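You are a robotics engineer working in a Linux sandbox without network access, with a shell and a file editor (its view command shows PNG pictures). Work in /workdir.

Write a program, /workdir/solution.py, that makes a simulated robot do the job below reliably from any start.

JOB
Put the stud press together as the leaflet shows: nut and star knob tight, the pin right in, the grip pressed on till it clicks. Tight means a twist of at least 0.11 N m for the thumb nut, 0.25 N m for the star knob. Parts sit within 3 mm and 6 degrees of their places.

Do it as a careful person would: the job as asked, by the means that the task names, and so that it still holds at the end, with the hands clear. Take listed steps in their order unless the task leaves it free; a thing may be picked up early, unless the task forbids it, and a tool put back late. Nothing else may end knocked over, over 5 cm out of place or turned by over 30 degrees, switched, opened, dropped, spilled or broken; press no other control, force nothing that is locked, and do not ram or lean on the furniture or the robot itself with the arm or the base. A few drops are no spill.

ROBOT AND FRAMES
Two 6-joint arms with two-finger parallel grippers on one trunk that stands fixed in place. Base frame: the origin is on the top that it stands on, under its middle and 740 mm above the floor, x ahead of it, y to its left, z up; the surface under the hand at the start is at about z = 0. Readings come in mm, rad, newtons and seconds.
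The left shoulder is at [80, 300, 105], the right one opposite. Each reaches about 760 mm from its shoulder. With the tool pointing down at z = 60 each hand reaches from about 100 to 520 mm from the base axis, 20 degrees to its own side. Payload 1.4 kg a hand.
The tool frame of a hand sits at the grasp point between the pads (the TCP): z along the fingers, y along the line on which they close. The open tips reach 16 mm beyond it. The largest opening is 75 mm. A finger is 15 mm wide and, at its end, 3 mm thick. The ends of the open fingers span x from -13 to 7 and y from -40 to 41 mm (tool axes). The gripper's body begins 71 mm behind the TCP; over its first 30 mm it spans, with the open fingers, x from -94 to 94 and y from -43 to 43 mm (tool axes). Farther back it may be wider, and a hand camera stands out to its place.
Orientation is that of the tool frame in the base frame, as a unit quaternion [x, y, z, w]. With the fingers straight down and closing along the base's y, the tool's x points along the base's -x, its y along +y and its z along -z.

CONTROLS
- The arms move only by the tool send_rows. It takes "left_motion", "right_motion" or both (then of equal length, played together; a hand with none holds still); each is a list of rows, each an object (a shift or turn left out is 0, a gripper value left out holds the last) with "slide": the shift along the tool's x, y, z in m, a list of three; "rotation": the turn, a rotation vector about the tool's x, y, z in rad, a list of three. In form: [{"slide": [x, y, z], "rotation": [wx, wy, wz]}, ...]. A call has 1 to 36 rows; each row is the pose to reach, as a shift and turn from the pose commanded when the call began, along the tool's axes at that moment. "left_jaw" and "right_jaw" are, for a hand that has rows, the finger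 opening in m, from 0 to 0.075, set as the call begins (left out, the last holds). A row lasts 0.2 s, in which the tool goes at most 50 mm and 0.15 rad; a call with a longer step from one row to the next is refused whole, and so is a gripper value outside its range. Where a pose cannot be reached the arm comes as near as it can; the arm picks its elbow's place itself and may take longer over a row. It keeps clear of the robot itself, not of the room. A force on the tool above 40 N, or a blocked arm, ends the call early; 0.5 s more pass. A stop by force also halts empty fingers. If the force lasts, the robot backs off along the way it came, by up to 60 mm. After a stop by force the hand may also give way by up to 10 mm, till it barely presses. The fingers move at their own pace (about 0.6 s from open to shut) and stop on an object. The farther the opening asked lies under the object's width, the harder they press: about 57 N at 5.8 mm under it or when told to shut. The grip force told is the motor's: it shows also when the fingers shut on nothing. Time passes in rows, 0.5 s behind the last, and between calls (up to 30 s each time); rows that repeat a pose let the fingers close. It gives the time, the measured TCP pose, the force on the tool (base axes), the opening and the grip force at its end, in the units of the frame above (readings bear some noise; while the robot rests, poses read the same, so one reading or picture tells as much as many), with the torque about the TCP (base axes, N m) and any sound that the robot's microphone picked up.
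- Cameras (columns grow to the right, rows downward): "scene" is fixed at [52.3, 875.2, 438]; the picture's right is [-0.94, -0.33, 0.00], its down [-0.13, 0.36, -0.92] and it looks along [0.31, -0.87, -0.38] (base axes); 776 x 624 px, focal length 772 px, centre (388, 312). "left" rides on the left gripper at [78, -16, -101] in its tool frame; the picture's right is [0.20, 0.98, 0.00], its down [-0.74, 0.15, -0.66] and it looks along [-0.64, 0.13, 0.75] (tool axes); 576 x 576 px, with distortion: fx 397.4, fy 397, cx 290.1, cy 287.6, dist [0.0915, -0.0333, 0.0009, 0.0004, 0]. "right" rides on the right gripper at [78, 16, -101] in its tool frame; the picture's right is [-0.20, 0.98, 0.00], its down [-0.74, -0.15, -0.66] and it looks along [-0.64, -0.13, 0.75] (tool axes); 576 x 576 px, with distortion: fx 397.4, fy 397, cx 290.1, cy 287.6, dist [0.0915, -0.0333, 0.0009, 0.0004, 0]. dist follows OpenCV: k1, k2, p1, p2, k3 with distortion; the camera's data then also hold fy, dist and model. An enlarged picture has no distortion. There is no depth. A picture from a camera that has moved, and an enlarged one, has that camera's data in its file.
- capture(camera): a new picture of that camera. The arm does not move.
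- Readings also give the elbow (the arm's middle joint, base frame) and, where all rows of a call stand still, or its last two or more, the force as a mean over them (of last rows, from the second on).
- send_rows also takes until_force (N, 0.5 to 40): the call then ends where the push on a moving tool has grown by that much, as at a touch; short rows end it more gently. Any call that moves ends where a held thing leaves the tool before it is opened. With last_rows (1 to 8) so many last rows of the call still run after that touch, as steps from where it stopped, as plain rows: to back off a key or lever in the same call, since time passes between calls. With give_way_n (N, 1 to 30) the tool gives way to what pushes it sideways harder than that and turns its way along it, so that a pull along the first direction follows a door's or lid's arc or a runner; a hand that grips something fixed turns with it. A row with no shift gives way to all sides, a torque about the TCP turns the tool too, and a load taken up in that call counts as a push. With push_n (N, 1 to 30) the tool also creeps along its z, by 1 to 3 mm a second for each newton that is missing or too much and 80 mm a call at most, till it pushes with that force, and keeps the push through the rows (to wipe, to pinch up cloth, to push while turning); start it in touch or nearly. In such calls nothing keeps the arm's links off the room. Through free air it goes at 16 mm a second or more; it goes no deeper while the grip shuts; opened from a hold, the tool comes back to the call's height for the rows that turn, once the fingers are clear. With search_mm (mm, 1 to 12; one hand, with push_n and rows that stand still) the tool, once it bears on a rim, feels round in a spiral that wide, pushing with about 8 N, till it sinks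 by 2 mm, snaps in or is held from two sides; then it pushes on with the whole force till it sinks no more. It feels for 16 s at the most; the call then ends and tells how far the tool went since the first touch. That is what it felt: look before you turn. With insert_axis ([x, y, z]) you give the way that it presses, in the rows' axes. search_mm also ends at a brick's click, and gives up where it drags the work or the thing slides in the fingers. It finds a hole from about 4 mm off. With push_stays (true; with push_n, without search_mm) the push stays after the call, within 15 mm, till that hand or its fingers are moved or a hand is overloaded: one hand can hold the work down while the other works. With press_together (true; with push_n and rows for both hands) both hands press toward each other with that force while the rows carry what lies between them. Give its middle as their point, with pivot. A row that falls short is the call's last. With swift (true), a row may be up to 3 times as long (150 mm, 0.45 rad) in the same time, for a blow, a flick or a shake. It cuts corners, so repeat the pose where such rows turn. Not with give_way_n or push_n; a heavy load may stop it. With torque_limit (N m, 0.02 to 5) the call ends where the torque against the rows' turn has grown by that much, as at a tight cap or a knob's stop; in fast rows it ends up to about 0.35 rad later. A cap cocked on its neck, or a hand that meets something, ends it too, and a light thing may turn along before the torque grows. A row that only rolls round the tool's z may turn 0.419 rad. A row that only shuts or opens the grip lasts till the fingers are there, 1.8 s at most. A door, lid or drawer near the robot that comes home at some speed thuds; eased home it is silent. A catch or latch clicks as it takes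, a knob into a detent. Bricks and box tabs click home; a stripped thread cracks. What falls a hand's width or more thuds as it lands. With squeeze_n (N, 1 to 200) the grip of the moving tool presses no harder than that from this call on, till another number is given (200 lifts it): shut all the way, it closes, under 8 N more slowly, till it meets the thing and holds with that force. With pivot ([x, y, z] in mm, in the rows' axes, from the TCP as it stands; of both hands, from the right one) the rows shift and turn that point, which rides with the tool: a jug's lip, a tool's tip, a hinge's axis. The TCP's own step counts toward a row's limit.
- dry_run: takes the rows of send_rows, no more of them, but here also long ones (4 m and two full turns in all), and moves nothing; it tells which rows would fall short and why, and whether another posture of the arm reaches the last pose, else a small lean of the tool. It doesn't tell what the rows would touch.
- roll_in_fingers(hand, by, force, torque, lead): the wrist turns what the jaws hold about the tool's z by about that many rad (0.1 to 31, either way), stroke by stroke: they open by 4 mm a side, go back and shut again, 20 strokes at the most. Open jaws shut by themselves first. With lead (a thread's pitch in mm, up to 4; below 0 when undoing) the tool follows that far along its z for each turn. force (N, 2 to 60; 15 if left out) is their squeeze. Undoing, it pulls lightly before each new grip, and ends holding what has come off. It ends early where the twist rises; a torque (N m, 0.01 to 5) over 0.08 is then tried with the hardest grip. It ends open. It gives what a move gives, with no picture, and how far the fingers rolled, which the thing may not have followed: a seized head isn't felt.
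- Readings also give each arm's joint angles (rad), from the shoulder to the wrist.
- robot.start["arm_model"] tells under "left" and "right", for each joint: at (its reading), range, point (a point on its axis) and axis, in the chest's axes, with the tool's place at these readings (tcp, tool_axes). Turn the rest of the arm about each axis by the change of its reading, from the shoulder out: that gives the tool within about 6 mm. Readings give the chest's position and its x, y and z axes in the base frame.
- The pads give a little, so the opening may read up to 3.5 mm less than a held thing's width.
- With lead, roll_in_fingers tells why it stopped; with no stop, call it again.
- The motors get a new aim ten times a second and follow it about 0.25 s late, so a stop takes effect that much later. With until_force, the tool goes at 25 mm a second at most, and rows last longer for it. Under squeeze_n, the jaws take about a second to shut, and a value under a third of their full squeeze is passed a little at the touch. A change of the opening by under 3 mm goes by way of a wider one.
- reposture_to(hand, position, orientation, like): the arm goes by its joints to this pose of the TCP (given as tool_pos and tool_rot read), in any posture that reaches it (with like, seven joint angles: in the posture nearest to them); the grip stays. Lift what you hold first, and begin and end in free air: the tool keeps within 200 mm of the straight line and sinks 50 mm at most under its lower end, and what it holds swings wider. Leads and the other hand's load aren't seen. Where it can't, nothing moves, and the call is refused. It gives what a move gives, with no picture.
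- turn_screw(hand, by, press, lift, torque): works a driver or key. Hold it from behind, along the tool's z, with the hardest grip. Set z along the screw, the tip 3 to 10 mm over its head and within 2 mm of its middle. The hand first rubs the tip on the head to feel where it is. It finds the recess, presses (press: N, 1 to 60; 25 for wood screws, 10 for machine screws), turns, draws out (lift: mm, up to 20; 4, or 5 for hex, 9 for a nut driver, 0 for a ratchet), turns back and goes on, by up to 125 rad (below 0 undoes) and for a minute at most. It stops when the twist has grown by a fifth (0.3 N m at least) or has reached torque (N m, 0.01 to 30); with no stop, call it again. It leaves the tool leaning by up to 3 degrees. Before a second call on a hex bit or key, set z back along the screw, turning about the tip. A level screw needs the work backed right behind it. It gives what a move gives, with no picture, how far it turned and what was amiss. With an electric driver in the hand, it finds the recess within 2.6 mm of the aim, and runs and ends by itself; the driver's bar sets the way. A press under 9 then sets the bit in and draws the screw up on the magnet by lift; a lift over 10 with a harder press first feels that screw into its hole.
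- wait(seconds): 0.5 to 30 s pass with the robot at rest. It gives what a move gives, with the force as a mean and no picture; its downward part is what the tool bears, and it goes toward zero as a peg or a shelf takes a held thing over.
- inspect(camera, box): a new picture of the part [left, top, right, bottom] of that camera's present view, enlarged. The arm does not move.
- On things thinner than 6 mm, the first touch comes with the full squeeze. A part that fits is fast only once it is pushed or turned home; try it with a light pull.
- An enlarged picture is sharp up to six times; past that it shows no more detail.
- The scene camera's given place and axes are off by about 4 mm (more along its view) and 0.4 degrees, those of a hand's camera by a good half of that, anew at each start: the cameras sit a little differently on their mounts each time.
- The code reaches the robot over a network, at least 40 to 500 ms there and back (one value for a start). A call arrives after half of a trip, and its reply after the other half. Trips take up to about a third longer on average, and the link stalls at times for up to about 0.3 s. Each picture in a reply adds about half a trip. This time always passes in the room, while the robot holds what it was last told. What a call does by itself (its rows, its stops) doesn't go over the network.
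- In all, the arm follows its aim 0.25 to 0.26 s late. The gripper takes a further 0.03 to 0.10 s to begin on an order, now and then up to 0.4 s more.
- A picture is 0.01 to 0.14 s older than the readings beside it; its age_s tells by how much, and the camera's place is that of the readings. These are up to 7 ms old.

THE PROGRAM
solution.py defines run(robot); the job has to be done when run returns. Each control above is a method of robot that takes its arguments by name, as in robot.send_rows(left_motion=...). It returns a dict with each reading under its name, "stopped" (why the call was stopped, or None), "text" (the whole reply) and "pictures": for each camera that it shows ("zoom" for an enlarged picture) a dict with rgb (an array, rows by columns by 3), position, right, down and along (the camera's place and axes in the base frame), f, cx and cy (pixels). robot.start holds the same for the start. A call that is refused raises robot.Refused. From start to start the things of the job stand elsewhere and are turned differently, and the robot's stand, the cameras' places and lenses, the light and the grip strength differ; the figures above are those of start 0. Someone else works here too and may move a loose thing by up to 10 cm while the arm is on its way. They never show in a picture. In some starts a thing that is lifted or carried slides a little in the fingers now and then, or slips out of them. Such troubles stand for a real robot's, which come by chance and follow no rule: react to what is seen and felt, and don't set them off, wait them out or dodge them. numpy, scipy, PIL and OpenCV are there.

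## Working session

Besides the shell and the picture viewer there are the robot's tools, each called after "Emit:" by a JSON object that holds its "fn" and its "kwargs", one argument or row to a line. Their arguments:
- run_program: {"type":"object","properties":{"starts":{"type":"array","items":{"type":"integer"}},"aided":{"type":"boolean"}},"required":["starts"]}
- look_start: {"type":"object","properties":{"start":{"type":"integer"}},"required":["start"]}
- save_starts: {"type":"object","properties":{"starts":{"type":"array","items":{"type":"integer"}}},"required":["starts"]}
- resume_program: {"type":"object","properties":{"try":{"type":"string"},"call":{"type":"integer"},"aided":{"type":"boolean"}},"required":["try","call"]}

Start 0 reads:
t: 0.0
left_tool_pos: [398.2, 296.8, 110.7]
left_tool_rot: [0.001, 1.0, -0.002, -0.009]
left_ft_force: [-0.1, -0.1, 0.5]
left_torque: [0.03, -0.01, -0.05]
left_finger_gap: 75.0
left_grip_force: 0.1
left_joint angles: [0.007, 0.449, 0.0, 1.335, 1.377, 1.567, 0.005]
left_elbow: [194.0, 299.2, 343.1]
right_tool_pos: [398.5, -296.9, 119.0]
right_tool_rot: [0.003, 1.0, 0.001, -0.013]
right_ft_force: [-0.3, 0.3, -0.1]
right_torque: [-0.02, -0.02, 0.05]
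right_finger_gap: 75.0
right_grip_force: 0.0
right_joint angles: [0.007, 0.461, 0.0, 1.286, 1.422, 1.569, 0.012]
right_elbow: [197.1, -299.0, 342.0]
chest position: [0.1, -0.0, 105.0]
chest axes: [[1.0, 0.0, 0.0], [0.0, 1.0, 0.0], [0.0, 0.0, 1.0]]
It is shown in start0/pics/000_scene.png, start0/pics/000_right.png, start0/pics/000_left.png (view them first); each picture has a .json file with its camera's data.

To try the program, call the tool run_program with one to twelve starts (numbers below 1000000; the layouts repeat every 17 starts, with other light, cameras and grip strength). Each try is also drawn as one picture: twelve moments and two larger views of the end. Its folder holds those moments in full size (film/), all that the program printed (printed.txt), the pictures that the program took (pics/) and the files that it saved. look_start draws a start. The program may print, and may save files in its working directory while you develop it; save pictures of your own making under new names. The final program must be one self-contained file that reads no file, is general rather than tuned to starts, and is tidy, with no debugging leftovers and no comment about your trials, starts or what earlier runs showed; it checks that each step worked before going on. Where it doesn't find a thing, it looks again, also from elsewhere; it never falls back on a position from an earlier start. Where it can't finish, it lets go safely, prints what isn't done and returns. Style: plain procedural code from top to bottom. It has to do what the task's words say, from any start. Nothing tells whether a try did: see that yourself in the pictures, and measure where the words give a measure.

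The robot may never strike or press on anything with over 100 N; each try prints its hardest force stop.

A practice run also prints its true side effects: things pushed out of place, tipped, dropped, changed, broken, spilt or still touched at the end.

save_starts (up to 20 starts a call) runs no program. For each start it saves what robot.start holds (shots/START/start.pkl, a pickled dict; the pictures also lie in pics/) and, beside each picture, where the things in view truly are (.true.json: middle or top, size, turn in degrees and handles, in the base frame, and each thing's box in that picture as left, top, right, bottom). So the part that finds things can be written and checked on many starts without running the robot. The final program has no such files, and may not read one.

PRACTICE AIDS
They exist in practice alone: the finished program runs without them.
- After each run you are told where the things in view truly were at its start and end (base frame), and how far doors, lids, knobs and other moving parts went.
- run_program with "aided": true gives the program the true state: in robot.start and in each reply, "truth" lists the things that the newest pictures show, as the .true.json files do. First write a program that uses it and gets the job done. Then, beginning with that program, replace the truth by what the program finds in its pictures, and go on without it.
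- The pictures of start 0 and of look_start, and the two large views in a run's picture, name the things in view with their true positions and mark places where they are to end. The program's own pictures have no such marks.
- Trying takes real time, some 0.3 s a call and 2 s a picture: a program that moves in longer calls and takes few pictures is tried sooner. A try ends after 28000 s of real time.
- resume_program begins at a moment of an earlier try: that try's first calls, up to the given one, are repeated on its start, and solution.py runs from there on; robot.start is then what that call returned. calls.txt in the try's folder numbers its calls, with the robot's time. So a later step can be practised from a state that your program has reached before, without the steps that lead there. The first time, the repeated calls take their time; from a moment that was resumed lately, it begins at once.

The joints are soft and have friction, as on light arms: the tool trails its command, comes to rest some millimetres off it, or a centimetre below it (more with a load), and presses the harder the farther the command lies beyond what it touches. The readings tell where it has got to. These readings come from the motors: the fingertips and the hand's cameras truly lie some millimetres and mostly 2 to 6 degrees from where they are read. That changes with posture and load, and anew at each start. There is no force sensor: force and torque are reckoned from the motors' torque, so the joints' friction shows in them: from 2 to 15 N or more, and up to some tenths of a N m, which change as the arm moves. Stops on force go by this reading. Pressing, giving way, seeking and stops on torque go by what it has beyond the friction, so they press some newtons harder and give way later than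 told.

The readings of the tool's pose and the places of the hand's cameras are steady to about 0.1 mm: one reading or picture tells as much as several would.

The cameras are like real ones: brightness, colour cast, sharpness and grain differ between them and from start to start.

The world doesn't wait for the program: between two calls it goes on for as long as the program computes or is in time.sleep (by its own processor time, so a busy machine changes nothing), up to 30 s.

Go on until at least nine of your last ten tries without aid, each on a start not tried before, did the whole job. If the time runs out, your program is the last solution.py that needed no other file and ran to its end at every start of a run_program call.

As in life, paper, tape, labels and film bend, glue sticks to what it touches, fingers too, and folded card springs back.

```bash
cd /workdir; ls -laR . | head -50; cat start0/pics/*.json; nproc; free -g
```

```text
.:
total 16
drwxr-xr-x  4 agent agent 4096 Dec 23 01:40 .
drwxr-xr-x 22 root  root  4096 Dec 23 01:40 ..
drwxr-xr-x  2 agent agent 4096 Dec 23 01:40 pics
drwxr-xr-x  3 agent agent 4096 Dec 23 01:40 start0

./pics:
total 8
drwxr-xr-x 2 agent agent 4096 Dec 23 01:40 .
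drwxr-xr-x 4 agent agent 4096 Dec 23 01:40 ..

./start0:
total 12
drwxr-xr-x 3 agent agent 4096 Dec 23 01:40 .
drwxr-xr-x 4 agent agent 4096 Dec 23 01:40 ..
drwxr-xr-x 2 agent agent 4096 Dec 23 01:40 pics

./start0/pics:
total 1568
drwxr-xr-x 2 agent agent   4096 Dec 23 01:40 .
drwxr-xr-x 3 agent agent   4096 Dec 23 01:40 ..
-rw-r--r-- 1 agent agent    274 Jan  1  1970 000_left.json
-rw-r--r-- 1 agent agent 443099 Jan  1  1970 000_left.png
-rw-r--r-- 1 agent agent    275 Jan  1  1970 000_right.json
-rw-r--r-- 1 agent agent 368006 Jan  1  1970 000_right.png
-rw-r--r-- 1 agent agent    195 Jan  1  1970 000_scene.json
-rw-r--r-- 1 agent agent 768302 Jan  1  1970 000_scene.png
{"position": [322.2, 280.6, 212.8], "right": [-0.2003, 0.9798, -0.0017], "down": [0.7499, 0.1544, 0.6433], "along": [0.6306, 0.1275, -0.7656], "f": 397.4, "cx": 290.1, "cy": 287.6, "fy": 397.0, "dist": [0.0915, -0.0333, 0.0009, 0.0004, 0], "model": "radial", "age_s": 0.022}{"position": [323.4, -280.2, 221.0], "right": [0.2097, 0.9777, -0.0044], "down": [0.7536, -0.1588, 0.6378], "along": [0.6229, -0.137, -0.7702], "f": 397.4, "cx": 290.1, "cy": 287.6, "fy": 397.0, "dist": [0.0915, -0.0333, 0.0009, 0.0004, 0], "model": "radial", "age_s": 0.033}{"position": [52.3, 875.2, 438.0], "right": [-0.9435, -0.3313, 0.0], "down": [-0.1272, 0.3622, -0.9234], "along": [0.3059, -0.8712, -0.3839], "f": 771.7, "cx": 388.0, "cy": 312.0, "age_s": 0.063}2
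               total        used        free      shared  buff/cache   available
Mem:               3           0           3           0           0           3
Swap:              0           0           0
```

View /workdir/start0/pics/000_scene.png

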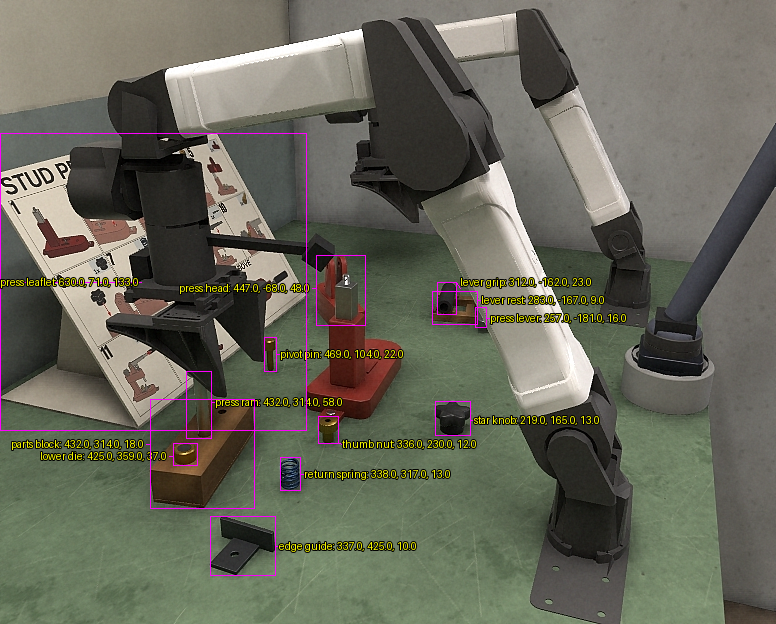

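View /workdir/start0/pics/000_right.png

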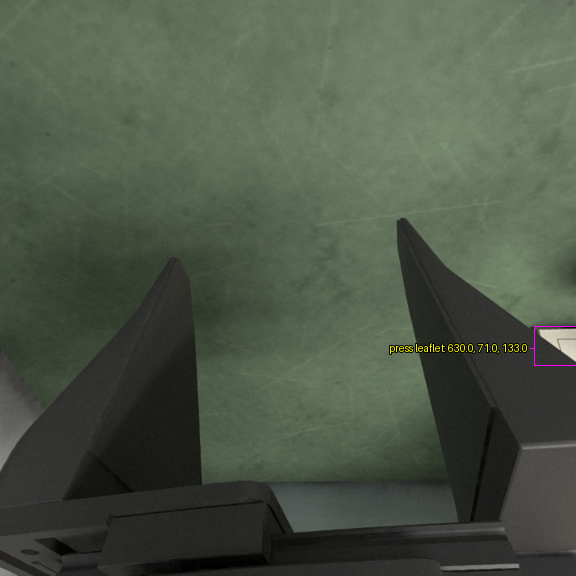

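View /workdir/start0/pics/000_left.png

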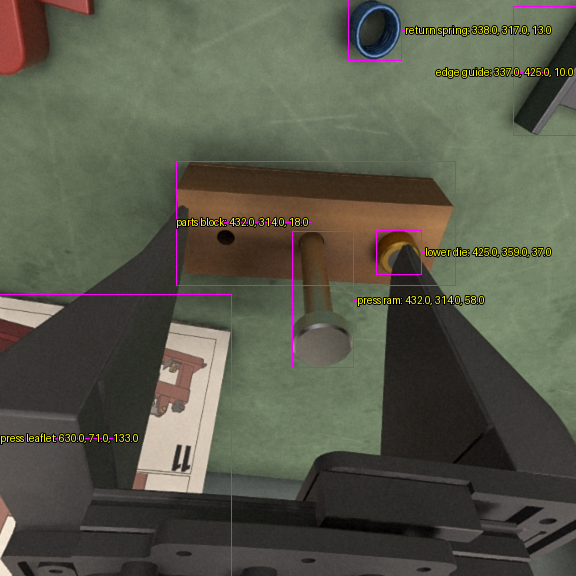

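Emit:
{"fn": "save_starts", "kwargs": {
  "starts": [0,1,2,3,4,5,6,7,8,9,10,11,12,13,14,15,16]
}}

```text
shots/0: start.pkl, pics/000_scene.true.json, pics/000_right.true.json, pics/000_left.true.json
shots/1: start.pkl, pics/000_scene.true.json, pics/000_right.true.json, pics/000_left.true.json
shots/2: start.pkl, pics/000_scene.true.json, pics/000_right.true.json, pics/000_left.true.json
shots/3: start.pkl, pics/000_scene.true.json, pics/000_right.true.json, pics/000_left.true.json
shots/4: start.pkl, pics/000_scene.true.json, pics/000_right.true.json, pics/000_left.true.json
shots/5: start.pkl, pics/000_scene.true.json, pics/000_right.true.json, pics/000_left.true.json
shots/6: start.pkl, pics/000_scene.true.json, pics/000_right.true.json, pics/000_left.true.json
shots/7: start.pkl, pics/000_scene.true.json, pics/000_right.true.json, pics/000_left.true.json
shots/8: start.pkl, pics/000_scene.true.json, pics/000_right.true.json, pics/000_left.true.json
shots/9: start.pkl, pics/000_scene.true.json, pics/000_right.true.json, pics/000_left.true.json
shots/10: start.pkl, pics/000_scene.true.json, pics/000_right.true.json, pics/000_left.true.json
shots/11: start.pkl, pics/000_scene.true.json, pics/000_right.true.json, pics/000_left.true.json
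shots/12: start.pkl, pics/000_scene.true.json, pics/000_right.true.json, pics/000_left.true.json
shots/13: start.pkl, pics/000_scene.true.json, pics/000_right.true.json, pics/000_left.true.json
shots/14: start.pkl, pics/000_scene.true.json, pics/000_right.true.json, pics/000_left.true.json
shots/15: start.pkl, pics/000_scene.true.json, pics/000_right.true.json, pics/000_left.true.json
shots/16: start.pkl, pics/000_scene.true.json, pics/000_right.true.json, pics/000_left.true.json
```

```bash
cd /workdir; ls shots/0/pics; cat shots/0/pics/000_scene.true.json; echo; cat shots/0/pics/000_left.true.json; python3 -c "
import pickle
d=pickle.load(open('shots/0/start.pkl','rb'))
for k,v in d.items():
    if k!='pictures': print(k,v)
for k,v in d['pictures'].items(): print(k,{a:(b if a!='rgb' else b.shape) for a,b in v.items()})
"; python3 -V; pip list 2>/dev/null; which gcc g++ cc
```

```text
000_left.json
000_left.png
000_left.true.json
000_right.json
000_right.png
000_right.true.json
000_scene.json
000_scene.png
000_scene.true.json
{"time_s": 0.0, "things": [{"name": "lower die", "centre": [425.0, 359.0, 37.0], "size": [20.0, 20.0, 22.0], "yaw": -81.0, "tilt": 0, "foot_top_z": [26.0, 48.0], "box": [173, 443, 197, 465]}, {"name": "edge guide", "centre": [337.0, 425.0, 10.0], "size": [40.0, 52.0, 20.0], "yaw": -94.0, "tilt": 0, "foot_top_z": [0.0, 20.0], "box": [210, 516, 275, 575]}, {"name": "press head", "centre": [447.0, -68.0, 48.0], "size": [128.0, 36.0, 96.0], "yaw": -49.0, "tilt": 0, "foot_top_z": [0.0, 96.0], "box": [316, 255, 365, 325]}, {"name": "return spring", "centre": [338.0, 317.0, 13.0], "size": [19.0, 19.0, 26.0], "yaw": -55.0, "tilt": 0, "foot_top_z": [0.0, 26.0], "box": [280, 457, 300, 490]}, {"name": "press ram", "centre": [432.0, 314.0, 58.0], "size": [23.0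, 23.0, 108.0], "yaw": -81.0, "tilt": 0, "foot_top_z": [4.0, 112.0], "box": [186, 371, 211, 438]}, {"name": "press lever", "centre": [257.0, -181.0, 16.0], "size": [27.0, 18.0, 171.0], "yaw": 9.0, "tilt": 90, "foot_top_z": [7.0, 25.0], "box": [475, 307, 486, 327]}, {"name": "pivot pin", "centre": [469.0, 104.0, 22.0], "size": [15.0, 15.0, 43.0], "yaw": -27.0, "tilt": 0, "foot_top_z": [0.0, 43.0], "box": [264, 337, 276, 371]}, {"name": "thumb nut", "centre": [336.0, 230.0, 12.0], "size": [21.0, 21.0, 24.0], "yaw": 84.0, "tilt": 0, "foot_top_z": [0.0, 24.0], "box": [318, 416, 338, 443]}, {"name": "star knob", "centre": [219.0, 165.0, 13.0], "size": [36.0, 38.0, 25.0], "yaw": 68.0, "tilt": 0, "foot_top_z": [0.0, 25.0], "box": [435, 401, 470, 435]}, {"name": "lever grip", "centre": [312.0, -162.0, 23.0], "size": [22.0, 22.0, 80.0], "yaw": 9.0, "tilt": 90, "foot_top_z": [10.0, 36.0], "box": [437, 282, 456, 314]}, {"name": "parts block", "centre": [432.0, 314.0, 18.0], "size": [136.0, 50.0, 36.0], "yaw": -81.0, "tilt": 0, "foot_top_z": [0.0, 36.0], "box": [150, 399, 254, 508]}, {"name": "lever rest", "centre": [283.0, -167.0, 9.0], "size": [80.0, 94.0, 17.0], "yaw": -81.0, "tilt": 0, "foot_top_z": [0.0, 17.0], "box": [432, 291, 477, 324]}, {"name": "press leaflet", "centre": [630.0, 71.0, 133.0], "size": [420.0, 193.0, 265.0], "yaw": -91.0, "tilt": 0, "foot_top_z": [0.0, 265.0], "box": [0, 133, 306, 430]}]}
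{"time_s": 0.0, "things": [{"name": "lower die", "centre": [425.0, 359.0, 37.0], "size": [20.0, 20.0, 22.0], "yaw": -81.0, "tilt": 0, "foot_top_z": [26.0, 48.0], "box": [376, 230, 421, 274]}, {"name": "edge guide", "centre": [337.0, 425.0, 10.0], "size": [40.0, 52.0, 20.0], "yaw": -94.0, "tilt": 0, "foot_top_z": [0.0, 20.0], "box": [513, 6, 586, 135]}, {"name": "press head", "centre": [447.0, -68.0, 48.0], "size": [128.0, 36.0, 96.0], "yaw": -49.0, "tilt": 0, "foot_top_z": [0.0, 96.0]}, {"name": "return spring", "centre": [338.0, 317.0, 13.0], "size": [19.0, 19.0, 26.0], "yaw": -55.0, "tilt": 0, "foot_top_z": [0.0, 26.0], "box": [348, -1, 401, 60]}, {"name": "press ram", "centre": [432.0, 314.0, 58.0], "size": [23.0, 23.0, 108.0], "yaw": -81.0, "tilt": 0, "foot_top_z": [4.0, 112.0], "box": [292, 231, 353, 367]}, {"name": "press lever", "centre": [257.0, -181.0, 16.0], "size": [27.0, 18.0, 171.0], "yaw": 9.0, "tilt": 90, "foot_top_z": [7.0, 25.0]}, {"name": "pivot pin", "centre": [469.0, 104.0, 22.0], "size": [15.0, 15.0, 43.0], "yaw": -27.0, "tilt": 0, "foot_top_z": [0.0, 43.0]}, {"name": "thumb nut", "centre": [336.0, 230.0, 12.0], "size": [21.0, 21.0, 24.0], "yaw": 84.0, "tilt": 0, "foot_top_z": [0.0, 24.0]}, {"name": "star knob", "centre": [219.0, 165.0, 13.0], "size": [36.0, 38.0, 25.0], "yaw": 68.0, "tilt": 0, "foot_top_z": [0.0, 25.0]}, {"name": "lever grip", "centre": [312.0, -162.0, 23.0], "size": [22.0, 22.0, 80.0], "yaw": 9.0, "tilt": 90, "foot_top_z": [10.0, 36.0]}, {"name": "parts block", "centre": [432.0, 314.0, 18.0], "size": [136.0, 50.0, 36.0], "yaw": -81.0, "tilt": 0, "foot_top_z": [0.0, 36.0], "box": [176, 161, 455, 285]}, {"name": "lever rest", "centre": [283.0, -167.0, 9.0], "size": [80.0, 94.0, 17.0], "yaw": -81.0, "tilt": 0, "foot_top_z": [0.0, 17.0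]}, {"name": "press leaflet", "centre": [630.0, 71.0, 133.0], "size": [420.0, 193.0, 265.0], "yaw": -91.0, "tilt": 0, "foot_top_z": [0.0, 265.0], "box": [-6, 294, 231, 584]}]}stopped None
text t: 0.0
left_tool_pos: [398.2, 296.8, 110.7]
left_tool_rot: [0.001, 1.0, -0.002, -0.009]
left_ft_force: [-0.1, -0.1, 0.5]
left_torque: [0.03, -0.01, -0.05]
left_finger_gap: 75.0
left_grip_force: 0.1
left_joint angles: [0.007, 0.449, 0.0, 1.335, 1.377, 1.567, 0.005]
left_elbow: [194.0, 299.2, 343.1]
right_tool_pos: [398.5, -296.9, 119.0]
right_tool_rot: [0.003, 1.0, 0.001, -0.013]
right_ft_force: [-0.3, 0.3, -0.1]
right_torque: [-0.02, -0.02, 0.05]
right_finger_gap: 75.0
right_grip_force: 0.0
right_joint angles: [0.007, 0.461, 0.0, 1.286, 1.422, 1.569, 0.012]
right_elbow: [197.1, -299.0, 342.0]
chest position: [0.1, -0.0, 105.0]
chest axes: [[1.0, 0.0, 0.0], [0.0, 1.0, 0.0], [0.0, 0.0, 1.0]]
t 0.0
left_tool_pos [398.2, 296.8, 110.7]
left_tool_rot [0.001, 1.0, -0.002, -0.009]
left_ft_force [-0.1, -0.1, 0.5]
left_torque [0.03, -0.01, -0.05]
left_finger_gap 75.0
left_grip_force 0.1
left_joint angles [0.007, 0.449, 0.0, 1.335, 1.377, 1.567, 0.005]
left_elbow [194.0, 299.2, 343.1]
right_tool_pos [398.5, -296.9, 119.0]
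right_tool_rot [0.003, 1.0, 0.001, -0.013]
right_ft_force [-0.3, 0.3, -0.1]
right_torque [-0.02, -0.02, 0.05]
right_finger_gap 75.0
right_grip_force 0.0
right_joint angles [0.007, 0.461, 0.0, 1.286, 1.422, 1.569, 0.012]
right_elbow [197.1, -299.0, 342.0]
chest position [0.1, -0.0, 105.0]
chest axes [[1.0, 0.0, 0.0], [0.0, 1.0, 0.0], [0.0, 0.0, 1.0]]
arm_model {'left': {'at': [0.00716, 0.44838, 0.0, 1.33483, 1.37654, 1.56678, 0.00524], 'range': [[-2.58309, 3.01942], [-1.53589, 2.05949], [0.0, 0.0], [0.03491, 3.05433], [-1.53589, 1.53589], [0.03491, 3.10669], [-2.05949, 2.05949]], 'point': [[60.0, 300.0, -40.9], [80.0, 299.8, 0.0], [80.0, 299.8, 0.0], [194.4, 299.0, 237.9], [446.6, 297.2, 245.0], [484.7, 297.0, 170.2], [444.6, 297.1, 135.7]], 'axis': [[0.0, 0.0, -1.0], [0.0071, 1.0, 0.0], [0.0, 0.0, 0.0], [0.0071, 1.0, 0.0], [0.0071, 1.0, 0.0], [0.9998, -0.0071, -0.0181], [0.0181, 0.004, 0.9998]], 'slides': [False, False, False, False, False, False, False], 'tcp': [398.2, 296.7, 5.5], 'tool_axes': [[-0.9998, 0.0019, 0.0181], [0.0018, 1.0, -0.004], [-0.0181, -0.004, -0.9998]]}, 'right': {'at': [0.00628, 0.46007, 0.0, 1.28578, 1.42244, 1.56818, 0.01239], 'range': [[-2.58309, 3.01942], [-1.53589, 2.05949], [0.0, 0.0], [0.03491, 3.05433], [-1.53589, 1.53589], [0.03491, 3.10669], [-2.05949, 2.05949]], 'point': [[60.0, -300.0, -40.9], [80.0, -299.9, 0.0], [80.0, -299.9, 0.0], [197.2, -299.1, 236.6], [448.9, -297.5, 253.0], [486.4, -297.3, 177.9], [446.0, -297.5, 143.7]], 'axis': [[0.0, 0.0, 1.0], [-0.0062, 1.0, 0.0], [0.0, 0.0, 0.0], [-0.0062, 1.0, 0.0], [-0.0062, 1.0, 0.0], [-0.9996, -0.0062, 0.0268], [-0.0268, 0.0024, -0.9996]], 'slides': [False, False, False, False, False, False, False], 'tcp': [398.5, -296.9, 13.9], 'tool_axes': [[-0.9996, 0.0061, 0.0268], [0.0062, 1.0, 0.0022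], [-0.0268, 0.0024, -0.9996]]}}
scene {'position': array([ 52.3, 875.2, 438. ]), 'right': array([-0.9435, -0.3313,  0.    ]), 'down': array([-0.1272,  0.3622, -0.9234]), 'along': array([ 0.3059, -0.8712, -0.3839]), 'f': 771.7, 'cx': 388.0, 'cy': 312.0, 'age_s': 0.063, 'rgb': (624, 776, 3)}
right {'position': array([ 323.4, -280.2,  221. ]), 'right': array([ 0.2097,  0.9777, -0.0044]), 'down': array([ 0.7536, -0.1588,  0.6378]), 'along': array([ 0.6229, -0.137 , -0.7702]), 'f': 397.4, 'cx': 290.1, 'cy': 287.6, 'fy': 397.0, 'dist': array([ 0.0915, -0.0333,  0.0009,  0.0004,  0.    ]), 'model': 'radial', 'age_s': 0.033, 'rgb': (576, 576, 3)}
left {'position': array([322.2, 280.6, 212.8]), 'right': array([-0.2003,  0.9798, -0.0017]), 'down': array([0.7499, 0.1544, 0.6433]), 'along': array([ 0.6306,  0.1275, -0.7656]), 'f': 397.4, 'cx': 290.1, 'cy': 287.6, 'fy': 397.0, 'dist': array([ 0.0915, -0.0333,  0.0009,  0.0004,  0.    ]), 'model': 'radial', 'age_s': 0.022, 'rgb': (576, 576, 3)}
Python 3.13.15which: no gcc in (/usr/local/sbin:/usr/local/bin:/usr/sbin:/usr/bin:/sbin:/bin)
which: no g++ in (/usr/local/sbin:/usr/local/bin:/usr/sbin:/usr/bin:/sbin:/bin)
which: no cc in (/usr/local/sbin:/usr/local/bin:/usr/sbin:/usr/bin:/sbin:/bin)
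```

```bash
cd /workdir; python3 -c "
import cv2, numpy, scipy, PIL
print(cv2.__version__, numpy.__version__, scipy.__version__, PIL.__version__)
import pkgutil
print([m.name for m in pkgutil.iter_modules() if 'site-packages' in str(m.module_finder)])
"
mkdir -p w; cat > w/mont.py <<'E'
import sys, cv2, numpy as np
def mont(files, out, cols, scale=1.0):
    ims=[cv2.imread(f) if isinstance(f,str) else f for f in files]
    ims=[cv2.resize(i,None,fx=scale,fy=scale,interpolation=cv2.INTER_AREA) for i in ims]
    h=max(i.shape[0] for i in ims); w=max(i.shape[1] for i in ims)
    rows=(len(ims)+cols-1)//cols
    M=np.zeros((rows*h,cols*w,3),np.uint8)
    for k,i in enumerate(ims):
        M[(k//cols)*h:(k//cols)*h+i.shape[0],(k%cols)*w:(k%cols)*w+i.shape[1]]=i
        if isinstance(files[k],str):
            cv2.putText(M,files[k][-28:],((k%cols)*w+3,(k//cols)*h+12),0,0.42,(0,255,255),1)
    cv2.imwrite(out,M)
if __name__=='__main__':
    mont(sys.argv[4:],sys.argv[1],int(sys.argv[2]),float(sys.argv[3]))
E
python3 w/mont.py w/m.png 3 0.8 shots/{1,2,3,4,5,6}/pics/000_scene.png
python3 - <<'E'
import json,pickle
for s in range(17):
    th={}
    for c in ['scene','left','right']:
        for t in json.load(open(f'shots/{s}/pics/000_{c}.true.json'))['things']: th[t['name']]=t
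    d=pickle.load(open(f'shots/{s}/start.pkl','rb'))
    print(s, d['pictures']['scene']['position'], d['pictures']['scene']['along'], d['pictures']['scene']['f'],d['pictures']['left']['f'], d['left_tool_pos'], d['right_tool_pos'])
    for n in sorted(th):
        t=th[n]; print('   ',n,t['centre'],t['size'],t['yaw'],t['tilt'], {k:v for k,v in t.items() if k not in ('name','centre','size','yaw','tilt','box','foot_top_z')} or '')
E
```

```text
4.12.0 2.3.5 1.16.1 12.3.0
['OpenGL', 'PIL', 'absl', 'etils', 'fsspec', 'glfw', 'importlib_resources', 'mujoco', 'numpy', 'scipy', 'typing_extensions', 'zipp']
0 [ 52.3 875.2 438. ] [ 0.3059 -0.8712 -0.3839] 771.7 397.4 [398.2, 296.8, 110.7] [398.5, -296.9, 119.0]
    edge guide [337.0, 425.0, 10.0] [40.0, 52.0, 20.0] -94.0 0 
    lever grip [312.0, -162.0, 23.0] [22.0, 22.0, 80.0] 9.0 90 
    lever rest [283.0, -167.0, 9.0] [80.0, 94.0, 17.0] -81.0 0 
    lower die [425.0, 359.0, 37.0] [20.0, 20.0, 22.0] -81.0 0 
    parts block [432.0, 314.0, 18.0] [136.0, 50.0, 36.0] -81.0 0 
    pivot pin [469.0, 104.0, 22.0] [15.0, 15.0, 43.0] -27.0 0 
    press head [447.0, -68.0, 48.0] [128.0, 36.0, 96.0] -49.0 0 
    press leaflet [630.0, 71.0, 133.0] [420.0, 193.0, 265.0] -91.0 0 
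    press lever [257.0, -181.0, 16.0] [27.0, 18.0, 171.0] 9.0 90 
    press ram [432.0, 314.0, 58.0] [23.0, 23.0, 108.0] -81.0 0 
    return spring [338.0, 317.0, 13.0] [19.0, 19.0, 26.0] -55.0 0 
    star knob [219.0, 165.0, 13.0] [36.0, 38.0, 25.0] 68.0 0 
    thumb nut [336.0, 230.0, 12.0] [21.0, 21.0, 24.0] 84.0 0 
1 [  54.5  -40.3 1019.2] [ 0.2715  0.1456 -0.9514] 723.4 397.4 [397.1, 297.2, 128.0] [398.1, -297.7, 123.4]
    edge guide [227.0, 226.0, 10.0] [40.0, 52.0, 20.0] -9.0 0 
    figure four type [375.0, 625.0, 24.0] [13.0, 18.0, 23.0] 90.0 0 
    letter s type [375.0, 583.0, 24.0] [12.0, 18.0, 23.0] -90.0 0 
    lever grip [265.0, -76.0, 23.0] [22.0, 22.0, 80.0] 19.0 90 
    lever rest [237.0, -86.0, 9.0] [80.0, 94.0, 17.0] -71.0 0 
    lower die [317.0, 334.0, 37.0] [20.0, 20.0, 22.0] -75.0 0 
    parts block [328.0, 290.0, 18.0] [136.0, 50.0, 36.0] -75.0 0 
    pivot pin [402.0, 242.0, 22.0] [15.0, 15.0, 43.0] -22.0 0 
    press head [421.0, -53.0, 48.0] [128.0, 36.0, 96.0] -105.0 0 
    press leaflet [576.0, -41.0, 133.0] [420.0, 193.0, 265.0] -92.0 0 
    press lever [214.0, -104.0, 16.0] [27.0, 18.0, 171.0] 19.0 90 
    press ram [328.0, 290.0, 58.0] [23.0, 23.0, 108.0] -75.0 0 
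    return spring [205.0, 138.0, 13.0] [19.0, 19.0, 26.0] 139.0 0 
    star knob [260.0, 131.0, 13.0] [36.0, 38.0, 25.0] 177.0 0 
    thumb nut [177.0, 306.0, 12.0] [21.0, 21.0, 24.0] -177.0 0 
    type stick [375.0, 625.0, 9.0] [126.0, 44.0, 17.0] -90.0 0 
2 [-752.7 1093.1  571.2] [ 0.7021 -0.669  -0.2439] 857.2 397.4 [397.2, 296.7, 112.5] [397.6, -297.0, 119.2]
    edge guide [220.0, -93.0, 10.0] [40.0, 52.0, 20.0] -110.0 0 
    figure four type [375.0, 525.0, 24.0] [13.0, 18.0, 23.0] 90.0 0 
    letter l type [280.0, 525.0, 24.0] [11.0, 18.0, 23.0] -90.0 0 
    letter s type [375.0, 483.0, 24.0] [12.0, 18.0, 23.0] -90.0 0 
    lever grip [400.0, -217.0, 23.0] [22.0, 22.0, 80.0] 29.0 90 
    lever rest [374.0, -231.0, 9.0] [80.0, 94.0, 17.0] -61.0 0 
    lower die [372.0, 244.0, 37.0] [20.0, 20.0, 22.0] -86.0 0 
    parts block [375.0, 199.0, 18.0] [136.0, 50.0, 36.0] -86.0 0 
    press head [472.0, 44.0, 48.0] [128.0, 36.0, 96.0] 105.0 0 
    press lever [354.0, -252.0, 16.0] [27.0, 18.0, 171.0] 29.0 90 
    press ram [375.0, 199.0, 58.0] [23.0, 23.0, 108.0] -86.0 0 
    return spring [298.0, 268.0, 13.0] [19.0, 19.0, 26.0] 85.0 0 
    star knob [293.0, -129.0, 13.0] [36.0, 38.0, 25.0] 166.0 0 
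    thumb nut [222.0, 75.0, 12.0] [21.0, 21.0, 24.0] -35.0 0 
    type stick [280.0, 525.0, 9.0] [126.0, 44.0, 17.0] -90.0 0 
3 [  50.6  136.2 1052.4] [ 0.2138 -0.1398 -0.9668] 857.2 397.4 [397.1, 297.3, 114.2] [397.9, -297.4, 121.6]
    edge guide [175.0, 147.0, 10.0] [40.0, 52.0, 20.0] -109.0 0 
    figure four type [325.0, 425.0, 24.0] [13.0, 18.0, 23.0] 90.0 0 
    letter s type [325.0, 383.0, 24.0] [12.0, 18.0, 23.0] -90.0 0 
    letter t type [325.0, 467.0, 24.0] [14.0, 18.0, 23.0] -90.0 0 
    lever grip [239.0, -353.0, 23.0] [22.0, 22.0, 80.0] 28.0 90 
    lever rest [212.0, -368.0, 9.0] [80.0, 94.0, 17.0] -62.0 0 
    lower die [299.0, 117.0, 37.0] [20.0, 20.0, 22.0] -103.0 0 
    pivot pin [231.0, 48.0, 6.0] [15.0, 15.0, 43.0] 63.0 83 
    press head [232.0, -164.0, 48.0] [128.0, 36.0, 96.0] 107.0 0 
    press lever [193.0, -389.0, 16.0] [27.0, 18.0, 171.0] 28.0 90 
    press ram [289.0, 74.0, 58.0] [23.0, 23.0, 108.0] -103.0 0 
    return spring [341.0, 248.0, 13.0] [19.0, 19.0, 26.0] 108.0 0 
    star knob [175.0, 9.0, 13.0] [36.0, 38.0, 25.0] 17.0 0 
    thumb nut [110.0, -110.0, 12.0] [21.0, 21.0, 24.0] -19.0 0 
    type stick [230.0, 425.0, 9.0] [126.0, 44.0, 17.0] -90.0 0 
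4 [-583.  1305.5  853.3] [ 0.4703 -0.7847 -0.4039] 857.2 397.4 [397.8, 296.8, 107.9] [398.1, -297.0, 120.2]
    edge guide [408.0, 103.0, 10.0] [40.0, 52.0, 20.0] 109.0 0 
    figure four type [325.0, 575.0, 24.0] [13.0, 18.0, 23.0] 90.0 0 
    letter l type [230.0, 575.0, 24.0] [11.0, 18.0, 23.0] -90.0 0 
    letter s type [325.0, 533.0, 24.0] [12.0, 18.0, 23.0] -90.0 0 
    letter t type [325.0, 617.0, 24.0] [14.0, 18.0, 23.0] -90.0 0 
    lever grip [277.0, -118.0, 23.0] [22.0, 22.0, 80.0] 2.0 90 
    lever rest [247.0, -119.0, 9.0] [80.0, 94.0, 17.0] -88.0 0 
    lower die [340.0, 331.0, 37.0] [20.0, 20.0, 22.0] -61.0 0 
    parts block [361.0, 292.0, 18.0] [136.0, 50.0, 36.0] -61.0 0 
    pivot pin [231.0, 51.0, 22.0] [15.0, 15.0, 43.0] 173.0 0 
    press head [105.0, -29.0, 48.0] [128.0, 36.0, 96.0] 69.0 0 
    press leaflet [572.0, -39.0, 133.0] [420.0, 193.0, 265.0] -90.0 0 
    press lever [220.0, -130.0, 16.0] [27.0, 18.0, 171.0] 2.0 90 
    press ram [361.0, 292.0, 58.0] [23.0, 23.0, 108.0] -61.0 0 
    return spring [419.0, -197.0, 13.0] [19.0, 19.0, 26.0] -43.0 0 
    type stick [325.0, 575.0, 9.0] [126.0, 44.0, 17.0] -90.0 0 
5 [ 102.2 -113.  1029.4] [ 0.1885  0.1691 -0.9674] 798.2 397.4 [397.4, 296.9, 113.1] [398.2, -297.0, 120.3]
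    edge guide [176.0, 95.0, 10.0] [40.0, 52.0, 20.0] 106.0 0 
    letter s type [375.0, 483.0, 24.0] [12.0, 18.0, 23.0] -90.0 0 
    lever grip [409.0, -212.0, 23.0] [22.0, 22.0, 80.0] 9.0 90 
    lever rest [380.0, -216.0, 9.0] [80.0, 94.0, 17.0] -81.0 0 
    lower die [348.0, 278.0, 37.0] [20.0, 20.0, 22.0] -82.0 0 
    parts block [355.0, 233.0, 18.0] [136.0, 50.0, 36.0] -82.0 0 
    pivot pin [434.0, 68.0, 22.0] [15.0, 15.0, 43.0] -97.0 0 
    press head [236.0, -43.0, 48.0] [128.0, 36.0, 96.0] -42.0 0 
    press leaflet [624.0, 17.0, 133.0] [420.0, 193.0, 265.0] -91.0 0 
    press lever [354.0, -230.0, 16.0] [27.0, 18.0, 171.0] 9.0 90 
    press ram [355.0, 233.0, 58.0] [23.0, 23.0, 108.0] -82.0 0 
    return spring [440.0, 168.0, 13.0] [19.0, 19.0, 26.0] 163.0 0 
    star knob [268.0, 118.0, 13.0] [36.0, 38.0, 25.0] -107.0 0 
    thumb nut [276.0, 190.0, 12.0] [21.0, 21.0, 24.0] -17.0 0 
    type stick [375.0, 525.0, 9.0] [126.0, 44.0, 17.0] -90.0 0 
6 [-552.6 1426.2  450.8] [ 0.4508 -0.8781 -0.1603] 857.2 397.4 [396.7, 296.8, 112.5] [398.0, -297.5, 119.3]
    figure four type [275.0, 475.0, 24.0] [13.0, 18.0, 23.0] 90.0 0 
    letter s type [275.0, 433.0, 24.0] [12.0, 18.0, 23.0] -90.0 0 
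    letter t type [275.0, 517.0, 24.0] [14.0, 18.0, 23.0] -90.0 0 
    lever grip [305.0, -245.0, 23.0] [22.0, 22.0, 80.0] 33.0 90 
    lever rest [279.0, -261.0, 9.0] [80.0, 94.0, 17.0] -57.0 0 
    lower die [365.0, 117.0, 37.0] [20.0, 20.0, 22.0] -106.0 0 
    parts block [353.0, 74.0, 18.0] [136.0, 50.0, 36.0] -106.0 0 
    pivot pin [159.0, -17.0, 22.0] [15.0, 15.0, 43.0] -2.0 0 
    press head [99.0, -133.0, 48.0] [128.0, 36.0, 96.0] -17.0 0 
    press leaflet [523.0, -71.0, 133.0] [420.0, 193.0, 265.0] -91.0 0 
    press lever [262.0, -284.0, 16.0] [27.0, 18.0, 171.0] 33.0 90 
    press ram [353.0, 74.0, 58.0] [23.0, 23.0, 108.0] -106.0 0 
    return spring [200.0, 258.0, 13.0] [19.0, 19.0, 26.0] -113.0 0 
    star knob [95.0, -55.0, 13.0] [36.0, 38.0, 25.0] 23.0 0 
    thumb nut [6.0, 122.0, 12.0] [21.0, 21.0, 24.0] 99.0 0 
    type stick [275.0, 475.0, 9.0] [126.0, 44.0, 17.0] -90.0 0 
7 [-121.5  -57.6  998.8] [ 0.3336  0.0669 -0.9403] 651.2 397.4 [397.6, 296.8, 111.7] [398.7, -297.1, 119.3]
    edge guide [460.0, 62.0, 10.0] [40.0, 52.0, 20.0] -72.0 0 
    letter s type [375.0, 433.0, 24.0] [12.0, 18.0, 23.0] -90.0 0 
    letter z type [280.0, 517.0, 24.0] [12.0, 18.0, 23.0] -90.0 0 
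    lever grip [279.0, -292.0, 23.0] [22.0, 22.0, 80.0] -9.0 90 
    lever rest [249.0, -288.0, 9.0] [80.0, 94.0, 17.0] -99.0 0 
    lower die [298.0, 217.0, 37.0] [20.0, 20.0, 22.0] -63.0 0 
    parts block [318.0, 177.0, 18.0] [136.0, 50.0, 36.0] -63.0 0 
    pivot pin [478.0, -39.0, 22.0] [15.0, 15.0, 43.0] 102.0 0 
    press head [143.0, -199.0, 48.0] [128.0, 36.0, 96.0] 86.0 0 
    press lever [221.0, -293.0, 16.0] [27.0, 18.0, 171.0] -9.0 90 
    press ram [318.0, 177.0, 58.0] [23.0, 23.0, 108.0] -63.0 0 
    return spring [427.0, -90.0, 13.0] [19.0, 19.0, 26.0] -3.0 0 
    star knob [198.0, -49.0, 13.0] [36.0, 38.0, 25.0] -164.0 0 
    thumb nut [181.0, 152.0, 12.0] [21.0, 21.0, 24.0] 34.0 0 
    type stick [280.0, 475.0, 9.0] [126.0, 44.0, 17.0] -90.0 0 
8 [  34.  -147.2 1052.8] [ 0.2714  0.1573 -0.9495] 742.1 397.4 [397.6, 296.8, 105.8] [397.8, -297.2, 120.6]
    edge guide [472.0, 387.0, 10.0] [40.0, 52.0, 20.0] -152.0 0 
    figure four type [325.0, 625.0, 24.0] [13.0, 18.0, 23.0] 90.0 0 
    letter l type [230.0, 625.0, 24.0] [11.0, 18.0, 23.0] -90.0 0 
    lever grip [174.0, -90.0, 23.0] [22.0, 22.0, 80.0] 14.0 90 
    lever rest [145.0, -97.0, 9.0] [80.0, 94.0, 17.0] -76.0 0 
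    lower die [425.0, 276.0, 37.0] [20.0, 20.0, 22.0] -95.0 0 
    parts block [421.0, 231.0, 18.0] [136.0, 50.0, 36.0] -95.0 0 
    pivot pin [388.0, 194.0, 28.0] [15.0, 15.0, 43.0] -106.0 0 
    press head [333.0, -248.0, 48.0] [128.0, 36.0, 96.0] 143.0 0 
    press leaflet [577.0, 116.0, 133.0] [420.0, 193.0, 265.0] -92.0 0 
    press lever [121.0, -113.0, 16.0] [27.0, 18.0, 171.0] 14.0 90 
    press ram [421.0, 231.0, 58.0] [23.0, 23.0, 108.0] -95.0 0 
    return spring [228.0, 34.0, 13.0] [19.0, 19.0, 26.0] 40.0 0 
    star knob [190.0, 133.0, 13.0] [36.0, 38.0, 25.0] 161.0 0 
    thumb nut [175.0, 258.0, 12.0] [21.0, 21.0, 24.0] -51.0 0 
    type stick [325.0, 625.0, 9.0] [126.0, 44.0, 17.0] -90.0 0 
9 [ 103.5  154.5 1051.6] [ 0.2216 -0.1681 -0.9605] 691.7 397.4 [398.2, 297.2, 117.9] [396.9, -297.3, 123.5]
    edge guide [205.0, -61.0, 10.0] [40.0, 52.0, 20.0] 83.0 0 
    figure four type [375.0, 475.0, 24.0] [13.0, 18.0, 23.0] 90.0 0 
    letter l type [280.0, 475.0, 24.0] [11.0, 18.0, 23.0] -90.0 0 
    letter s type [375.0, 433.0, 24.0] [12.0, 18.0, 23.0] -90.0 0 
    lever grip [258.0, -249.0, 23.0] [22.0, 22.0, 80.0] -19.0 90 
    lever rest [229.0, -239.0, 9.0] [80.0, 94.0, 17.0] -109.0 0 
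    lower die [404.0, 212.0, 37.0] [20.0, 20.0, 22.0] -102.0 0 
    parts block [394.0, 168.0, 18.0] [136.0, 50.0, 36.0] -102.0 0 
    pivot pin [246.0, 98.0, 22.0] [15.0, 15.0, 43.0] 115.0 0 
    press head [466.0, -262.0, 48.0] [128.0, 36.0, 96.0] -114.0 0 
    press lever [200.0, -239.0, 16.0] [27.0, 18.0, 171.0] -19.0 90 
    press ram [394.0, 168.0, 58.0] [23.0, 23.0, 108.0] -102.0 0 
    return spring [427.0, -90.0, 13.0] [19.0, 19.0, 26.0] 139.0 0 
    star knob [193.0, 13.0, 13.0] [36.0, 38.0, 25.0] -165.0 0 
    thumb nut [245.0, 163.0, 12.0] [21.0, 21.0, 24.0] 74.0 0 
    type stick [375.0, 475.0, 9.0] [126.0, 44.0, 17.0] -90.0 0 
10 [  31.1  112.4 1005.3] [ 0.2454 -0.1084 -0.9633] 857.2 397.4 [396.7, 296.7, 113.4] [398.4, -297.1, 120.5]
    edge guide [230.0, 235.0, 10.0] [40.0, 52.0, 20.0] -60.0 0 
    letter l type [230.0, 475.0, 24.0] [11.0, 18.0, 23.0] -90.0 0 
    lever grip [247.0, -261.0, 23.0] [22.0, 22.0, 80.0] -2.0 90 
    lever rest [217.0, -260.0, 9.0] [80.0, 94.0, 17.0] -92.0 0 
    lower die [320.0, 197.0, 37.0] [20.0, 20.0, 22.0] -90.0 0 
    parts block [320.0, 152.0, 18.0] [136.0, 50.0, 36.0] -90.0 0 
    pivot pin [455.0, 203.0, 22.0] [15.0, 15.0, 43.0] -83.0 0 
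    press head [394.0, -39.0, 48.0] [128.0, 36.0, 96.0] -96.0 0 
    press leaflet [567.0, -132.0, 133.0] [420.0, 193.0, 265.0] -86.0 0 
    press lever [190.0, -269.0, 16.0] [27.0, 18.0, 171.0] -2.0 90 
    press ram [320.0, 152.0, 58.0] [23.0, 23.0, 108.0] -90.0 0 
    return spring [341.0, -185.0, 13.0] [19.0, 19.0, 26.0] 162.0 0 
    star knob [190.0, -41.0, 13.0] [36.0, 38.0, 25.0] -98.0 0 
    thumb nut [106.0, -16.0, 12.0] [21.0, 21.0, 24.0] 100.0 0 
    type stick [230.0, 475.0, 9.0] [126.0, 44.0, 17.0] -90.0 0 
11 [  48.2 -231.9  984.7] [ 0.2933  0.2561 -0.9211] 802.1 397.4 [397.4, 297.5, 113.6] [398.2, -297.3, 120.2]
    edge guide [444.0, -77.0, 10.0] [40.0, 52.0, 20.0] -88.0 0 
    figure four type [375.0, 475.0, 24.0] [13.0, 18.0, 23.0] 90.0 0 
    letter s type [375.0, 433.0, 24.0] [12.0, 18.0, 23.0] -90.0 0 
    letter t type [375.0, 517.0, 24.0] [14.0, 18.0, 23.0] -90.0 0 
    lever grip [226.0, -156.0, 23.0] [22.0, 22.0, 80.0] -13.0 90 
    lower die [366.0, 229.0, 37.0] [20.0, 20.0, 22.0] -83.0 0 
    parts block [371.0, 185.0, 18.0] [136.0, 50.0, 36.0] -83.0 0 
    pivot pin [403.0, 71.0, 22.0] [15.0, 15.0, 43.0] 44.0 0 
    press head [433.0, -272.0, 48.0] [128.0, 36.0, 96.0] 130.0 0 
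    press lever [168.0, -151.0, 16.0] [27.0, 18.0, 171.0] -13.0 90 
    press ram [371.0, 185.0, 58.0] [23.0, 23.0, 108.0] -83.0 0 
    return spring [108.0, 101.0, 13.0] [19.0, 19.0, 26.0] -20.0 0 
    star knob [215.0, 33.0, 13.0] [36.0, 38.0, 25.0] -146.0 0 
    thumb nut [317.0, 78.0, 12.0] [21.0, 21.0, 24.0] 84.0 0 
    type stick [280.0, 475.0, 9.0] [126.0, 44.0, 17.0] -90.0 0 
12 [ 122.5  -67.2 1053.5] [ 0.1784  0.0518 -0.9826] 857.2 397.4 [397.3, 297.4, 113.9] [397.8, -297.3, 120.7]
    edge guide [448.0, 52.0, 10.0] [40.0, 52.0, 20.0] 31.0 0 
    figure four type [375.0, 425.0, 24.0] [13.0, 18.0, 23.0] 90.0 0 
    letter l type [280.0, 425.0, 24.0] [11.0, 18.0, 23.0] -90.0 0 
    letter s type [375.0, 383.0, 24.0] [12.0, 18.0, 23.0] -90.0 0 
    lever grip [257.0, -287.0, 23.0] [22.0, 22.0, 80.0] 36.0 90 
    lever rest [233.0, -305.0, 9.0] [80.0, 94.0, 17.0] -54.0 0 
    lower die [286.0, 119.0, 37.0] [20.0, 20.0, 22.0] -63.0 0 
    pivot pin [326.0, 39.0, 28.0] [15.0, 15.0, 43.0] -63.0 0 
    press head [437.0, -218.0, 48.0] [128.0, 36.0, 96.0] 159.0 0 
    press lever [217.0, -329.0, 16.0] [27.0, 18.0, 171.0] 36.0 90 
    press ram [306.0, 79.0, 58.0] [23.0, 23.0, 108.0] -63.0 0 
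    return spring [334.0, -283.0, 13.0] [19.0, 19.0, 26.0] -42.0 0 
    star knob [260.0, -111.0, 13.0] [36.0, 38.0, 25.0] 151.0 0 
    thumb nut [106.0, -73.0, 12.0] [21.0, 21.0, 24.0] -53.0 0 
    type stick [280.0, 425.0, 9.0] [126.0, 44.0, 17.0] -90.0 0 
13 [ -35.7 -173.7 1051.7] [ 0.2632  0.1406 -0.9544] 757.8 397.4 [397.6, 297.2, 115.9] [395.4, -297.1, 123.2]
    edge guide [217.0, 290.0, 10.0] [40.0, 52.0, 20.0] 2.0 0 
    letter l type [180.0, 475.0, 24.0] [11.0, 18.0, 23.0] -90.0 0 
    lever grip [232.0, -264.0, 23.0] [22.0, 22.0, 80.0] 30.0 90 
    lever rest [206.0, -279.0, 9.0] [80.0, 94.0, 17.0] -60.0 0 
    lower die [377.0, 140.0, 37.0] [20.0, 20.0, 22.0] -88.0 0 
    parts block [379.0, 95.0, 18.0] [136.0, 50.0, 36.0] -88.0 0 
    pivot pin [331.0, -2.0, 22.0] [15.0, 15.0, 43.0] 133.0 0 
    press head [138.0, -62.0, 48.0] [128.0, 36.0, 96.0] 11.0 0 
    press leaflet [531.0, -66.0, 133.0] [420.0, 193.0, 265.0] -90.0 0 
    press lever [187.0, -301.0, 16.0] [27.0, 18.0, 171.0] 30.0 90 
    press ram [379.0, 95.0, 58.0] [23.0, 23.0, 108.0] -88.0 0 
    return spring [266.0, -177.0, 13.0] [19.0, 19.0, 26.0] -131.0 0 
    star knob [162.0, 42.0, 13.0] [36.0, 38.0, 25.0] 1.0 0 
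    thumb nut [166.0, 189.0, 12.0] [21.0, 21.0, 24.0] 155.0 0 
    type stick [180.0, 475.0, 9.0] [126.0, 44.0, 17.0] -90.0 0 
14 [  72.    75.8 1030.6] [ 0.2215 -0.0899 -0.971 ] 691.5 397.4 [397.6, 297.0, 101.7] [399.5, -296.9, 127.0]
    edge guide [273.0, -175.0, 10.0] [40.0, 52.0, 20.0] 2.0 0 
    letter l type [280.0, 475.0, 24.0] [11.0, 18.0, 23.0] -90.0 0 
    letter s type [375.0, 433.0, 24.0] [12.0, 18.0, 23.0] -90.0 0 
    lever grip [235.0, -260.0, 23.0] [22.0, 22.0, 80.0] 11.0 90 
    lever rest [206.0, -266.0, 9.0] [80.0, 94.0, 17.0] -79.0 0 
    lower die [270.0, 163.0, 37.0] [20.0, 20.0, 22.0] -84.0 0 
    parts block [275.0, 118.0, 18.0] [136.0, 50.0, 36.0] -84.0 0 
    pivot pin [369.0, 46.0, 22.0] [15.0, 15.0, 43.0] 149.0 0 
    press head [449.0, -277.0, 48.0] [128.0, 36.0, 96.0] 149.0 0 
    press lever [180.0, -281.0, 16.0] [27.0, 18.0, 171.0] 11.0 90 
    press ram [275.0, 118.0, 58.0] [23.0, 23.0, 108.0] -84.0 0 
    return spring [455.0, -191.0, 13.0] [19.0, 19.0, 26.0] -113.0 0 
    star knob [155.0, 38.0, 13.0] [36.0, 38.0, 25.0] 149.0 0 
    thumb nut [116.0, 95.0, 12.0] [21.0, 21.0, 24.0] -30.0 0 
    type stick [280.0, 475.0, 9.0] [126.0, 44.0, 17.0] -90.0 0 
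15 [  93.6   85.4 1041.3] [ 0.1728 -0.0859 -0.9812] 682.0 397.4 [394.2, 296.8, 113.0] [398.6, -297.0, 119.8]
    edge guide [424.0, -139.0, 10.0] [40.0, 52.0, 20.0] -148.0 0 
    figure four type [375.0, 475.0, 24.0] [13.0, 18.0, 23.0] 90.0 0 
    letter s type [375.0, 433.0, 24.0] [12.0, 18.0, 23.0] -90.0 0 
    lever grip [400.0, -258.0, 23.0] [22.0, 22.0, 80.0] 3.0 90 
    lever rest [370.0, -260.0, 9.0] [80.0, 94.0, 17.0] -87.0 0 
    lower die [271.0, 187.0, 37.0] [20.0, 20.0, 22.0] -60.0 0 
    parts block [293.0, 148.0, 18.0] [136.0, 50.0, 36.0] -60.0 0 
    pivot pin [442.0, 9.0, 22.0] [15.0, 15.0, 43.0] 71.0 0 
    press head [201.0, -163.0, 48.0] [128.0, 36.0, 96.0] 92.0 0 
    press lever [343.0, -271.0, 16.0] [27.0, 18.0, 171.0] 3.0 90 
    press ram [293.0, 148.0, 58.0] [23.0, 23.0, 108.0] -60.0 0 
    return spring [534.0, 136.0, 13.0] [19.0, 19.0, 26.0] 109.0 0 
    star knob [270.0, -112.0, 13.0] [36.0, 38.0, 25.0] -21.0 0 
    thumb nut [173.0, 58.0, 12.0] [21.0, 21.0, 24.0] 19.0 0 
    type stick [280.0, 475.0, 9.0] [126.0, 44.0, 17.0] -90.0 0 
16 [-122.  -265.5 1372.6] [ 0.2862  0.1752 -0.942 ] 857.2 397.4 [305.9, 296.8, 124.4] [397.1, -297.1, 120.8]
    edge guide [442.0, 6.0, 10.0] [40.0, 52.0, 20.0] 157.0 0 
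    figure four type [375.0, 575.0, 24.0] [13.0, 18.0, 23.0] 90.0 0 
    letter s type [375.0, 533.0, 24.0] [12.0, 18.0, 23.0] -90.0 0 
    lever grip [428.0, -156.0, 23.0] [22.0, 22.0, 80.0] -37.0 90 
    lever rest [404.0, -138.0, 9.0] [80.0, 94.0, 17.0] -127.0 0 
    lower die [416.0, 309.0, 37.0] [20.0, 20.0, 22.0] -93.0 0 
    parts block [414.0, 264.0, 18.0] [136.0, 50.0, 36.0] -93.0 0 
    pivot pin [436.0, 140.0, 22.0] [15.0, 15.0, 43.0] 104.0 0 
    press head [96.0, -90.0, 48.0] [128.0, 36.0, 96.0] 65.0 0 
    press leaflet [591.0, -58.0, 133.0] [420.0, 193.0, 265.0] -91.0 0 
    press lever [376.0, -129.0, 16.0] [27.0, 18.0, 171.0] -37.0 90 
    press ram [414.0, 264.0, 58.0] [23.0, 23.0, 108.0] -93.0 0 
    return spring [124.0, 37.0, 13.0] [19.0, 19.0, 26.0] -125.0 0 
    star knob [217.0, 16.0, 13.0] [36.0, 38.0, 25.0] -157.0 0 
    thumb nut [250.0, 306.0, 12.0] [21.0, 21.0, 24.0] 75.0 0 
    type stick [280.0, 575.0, 9.0] [126.0, 44.0, 17.0] -90.0 0 
```

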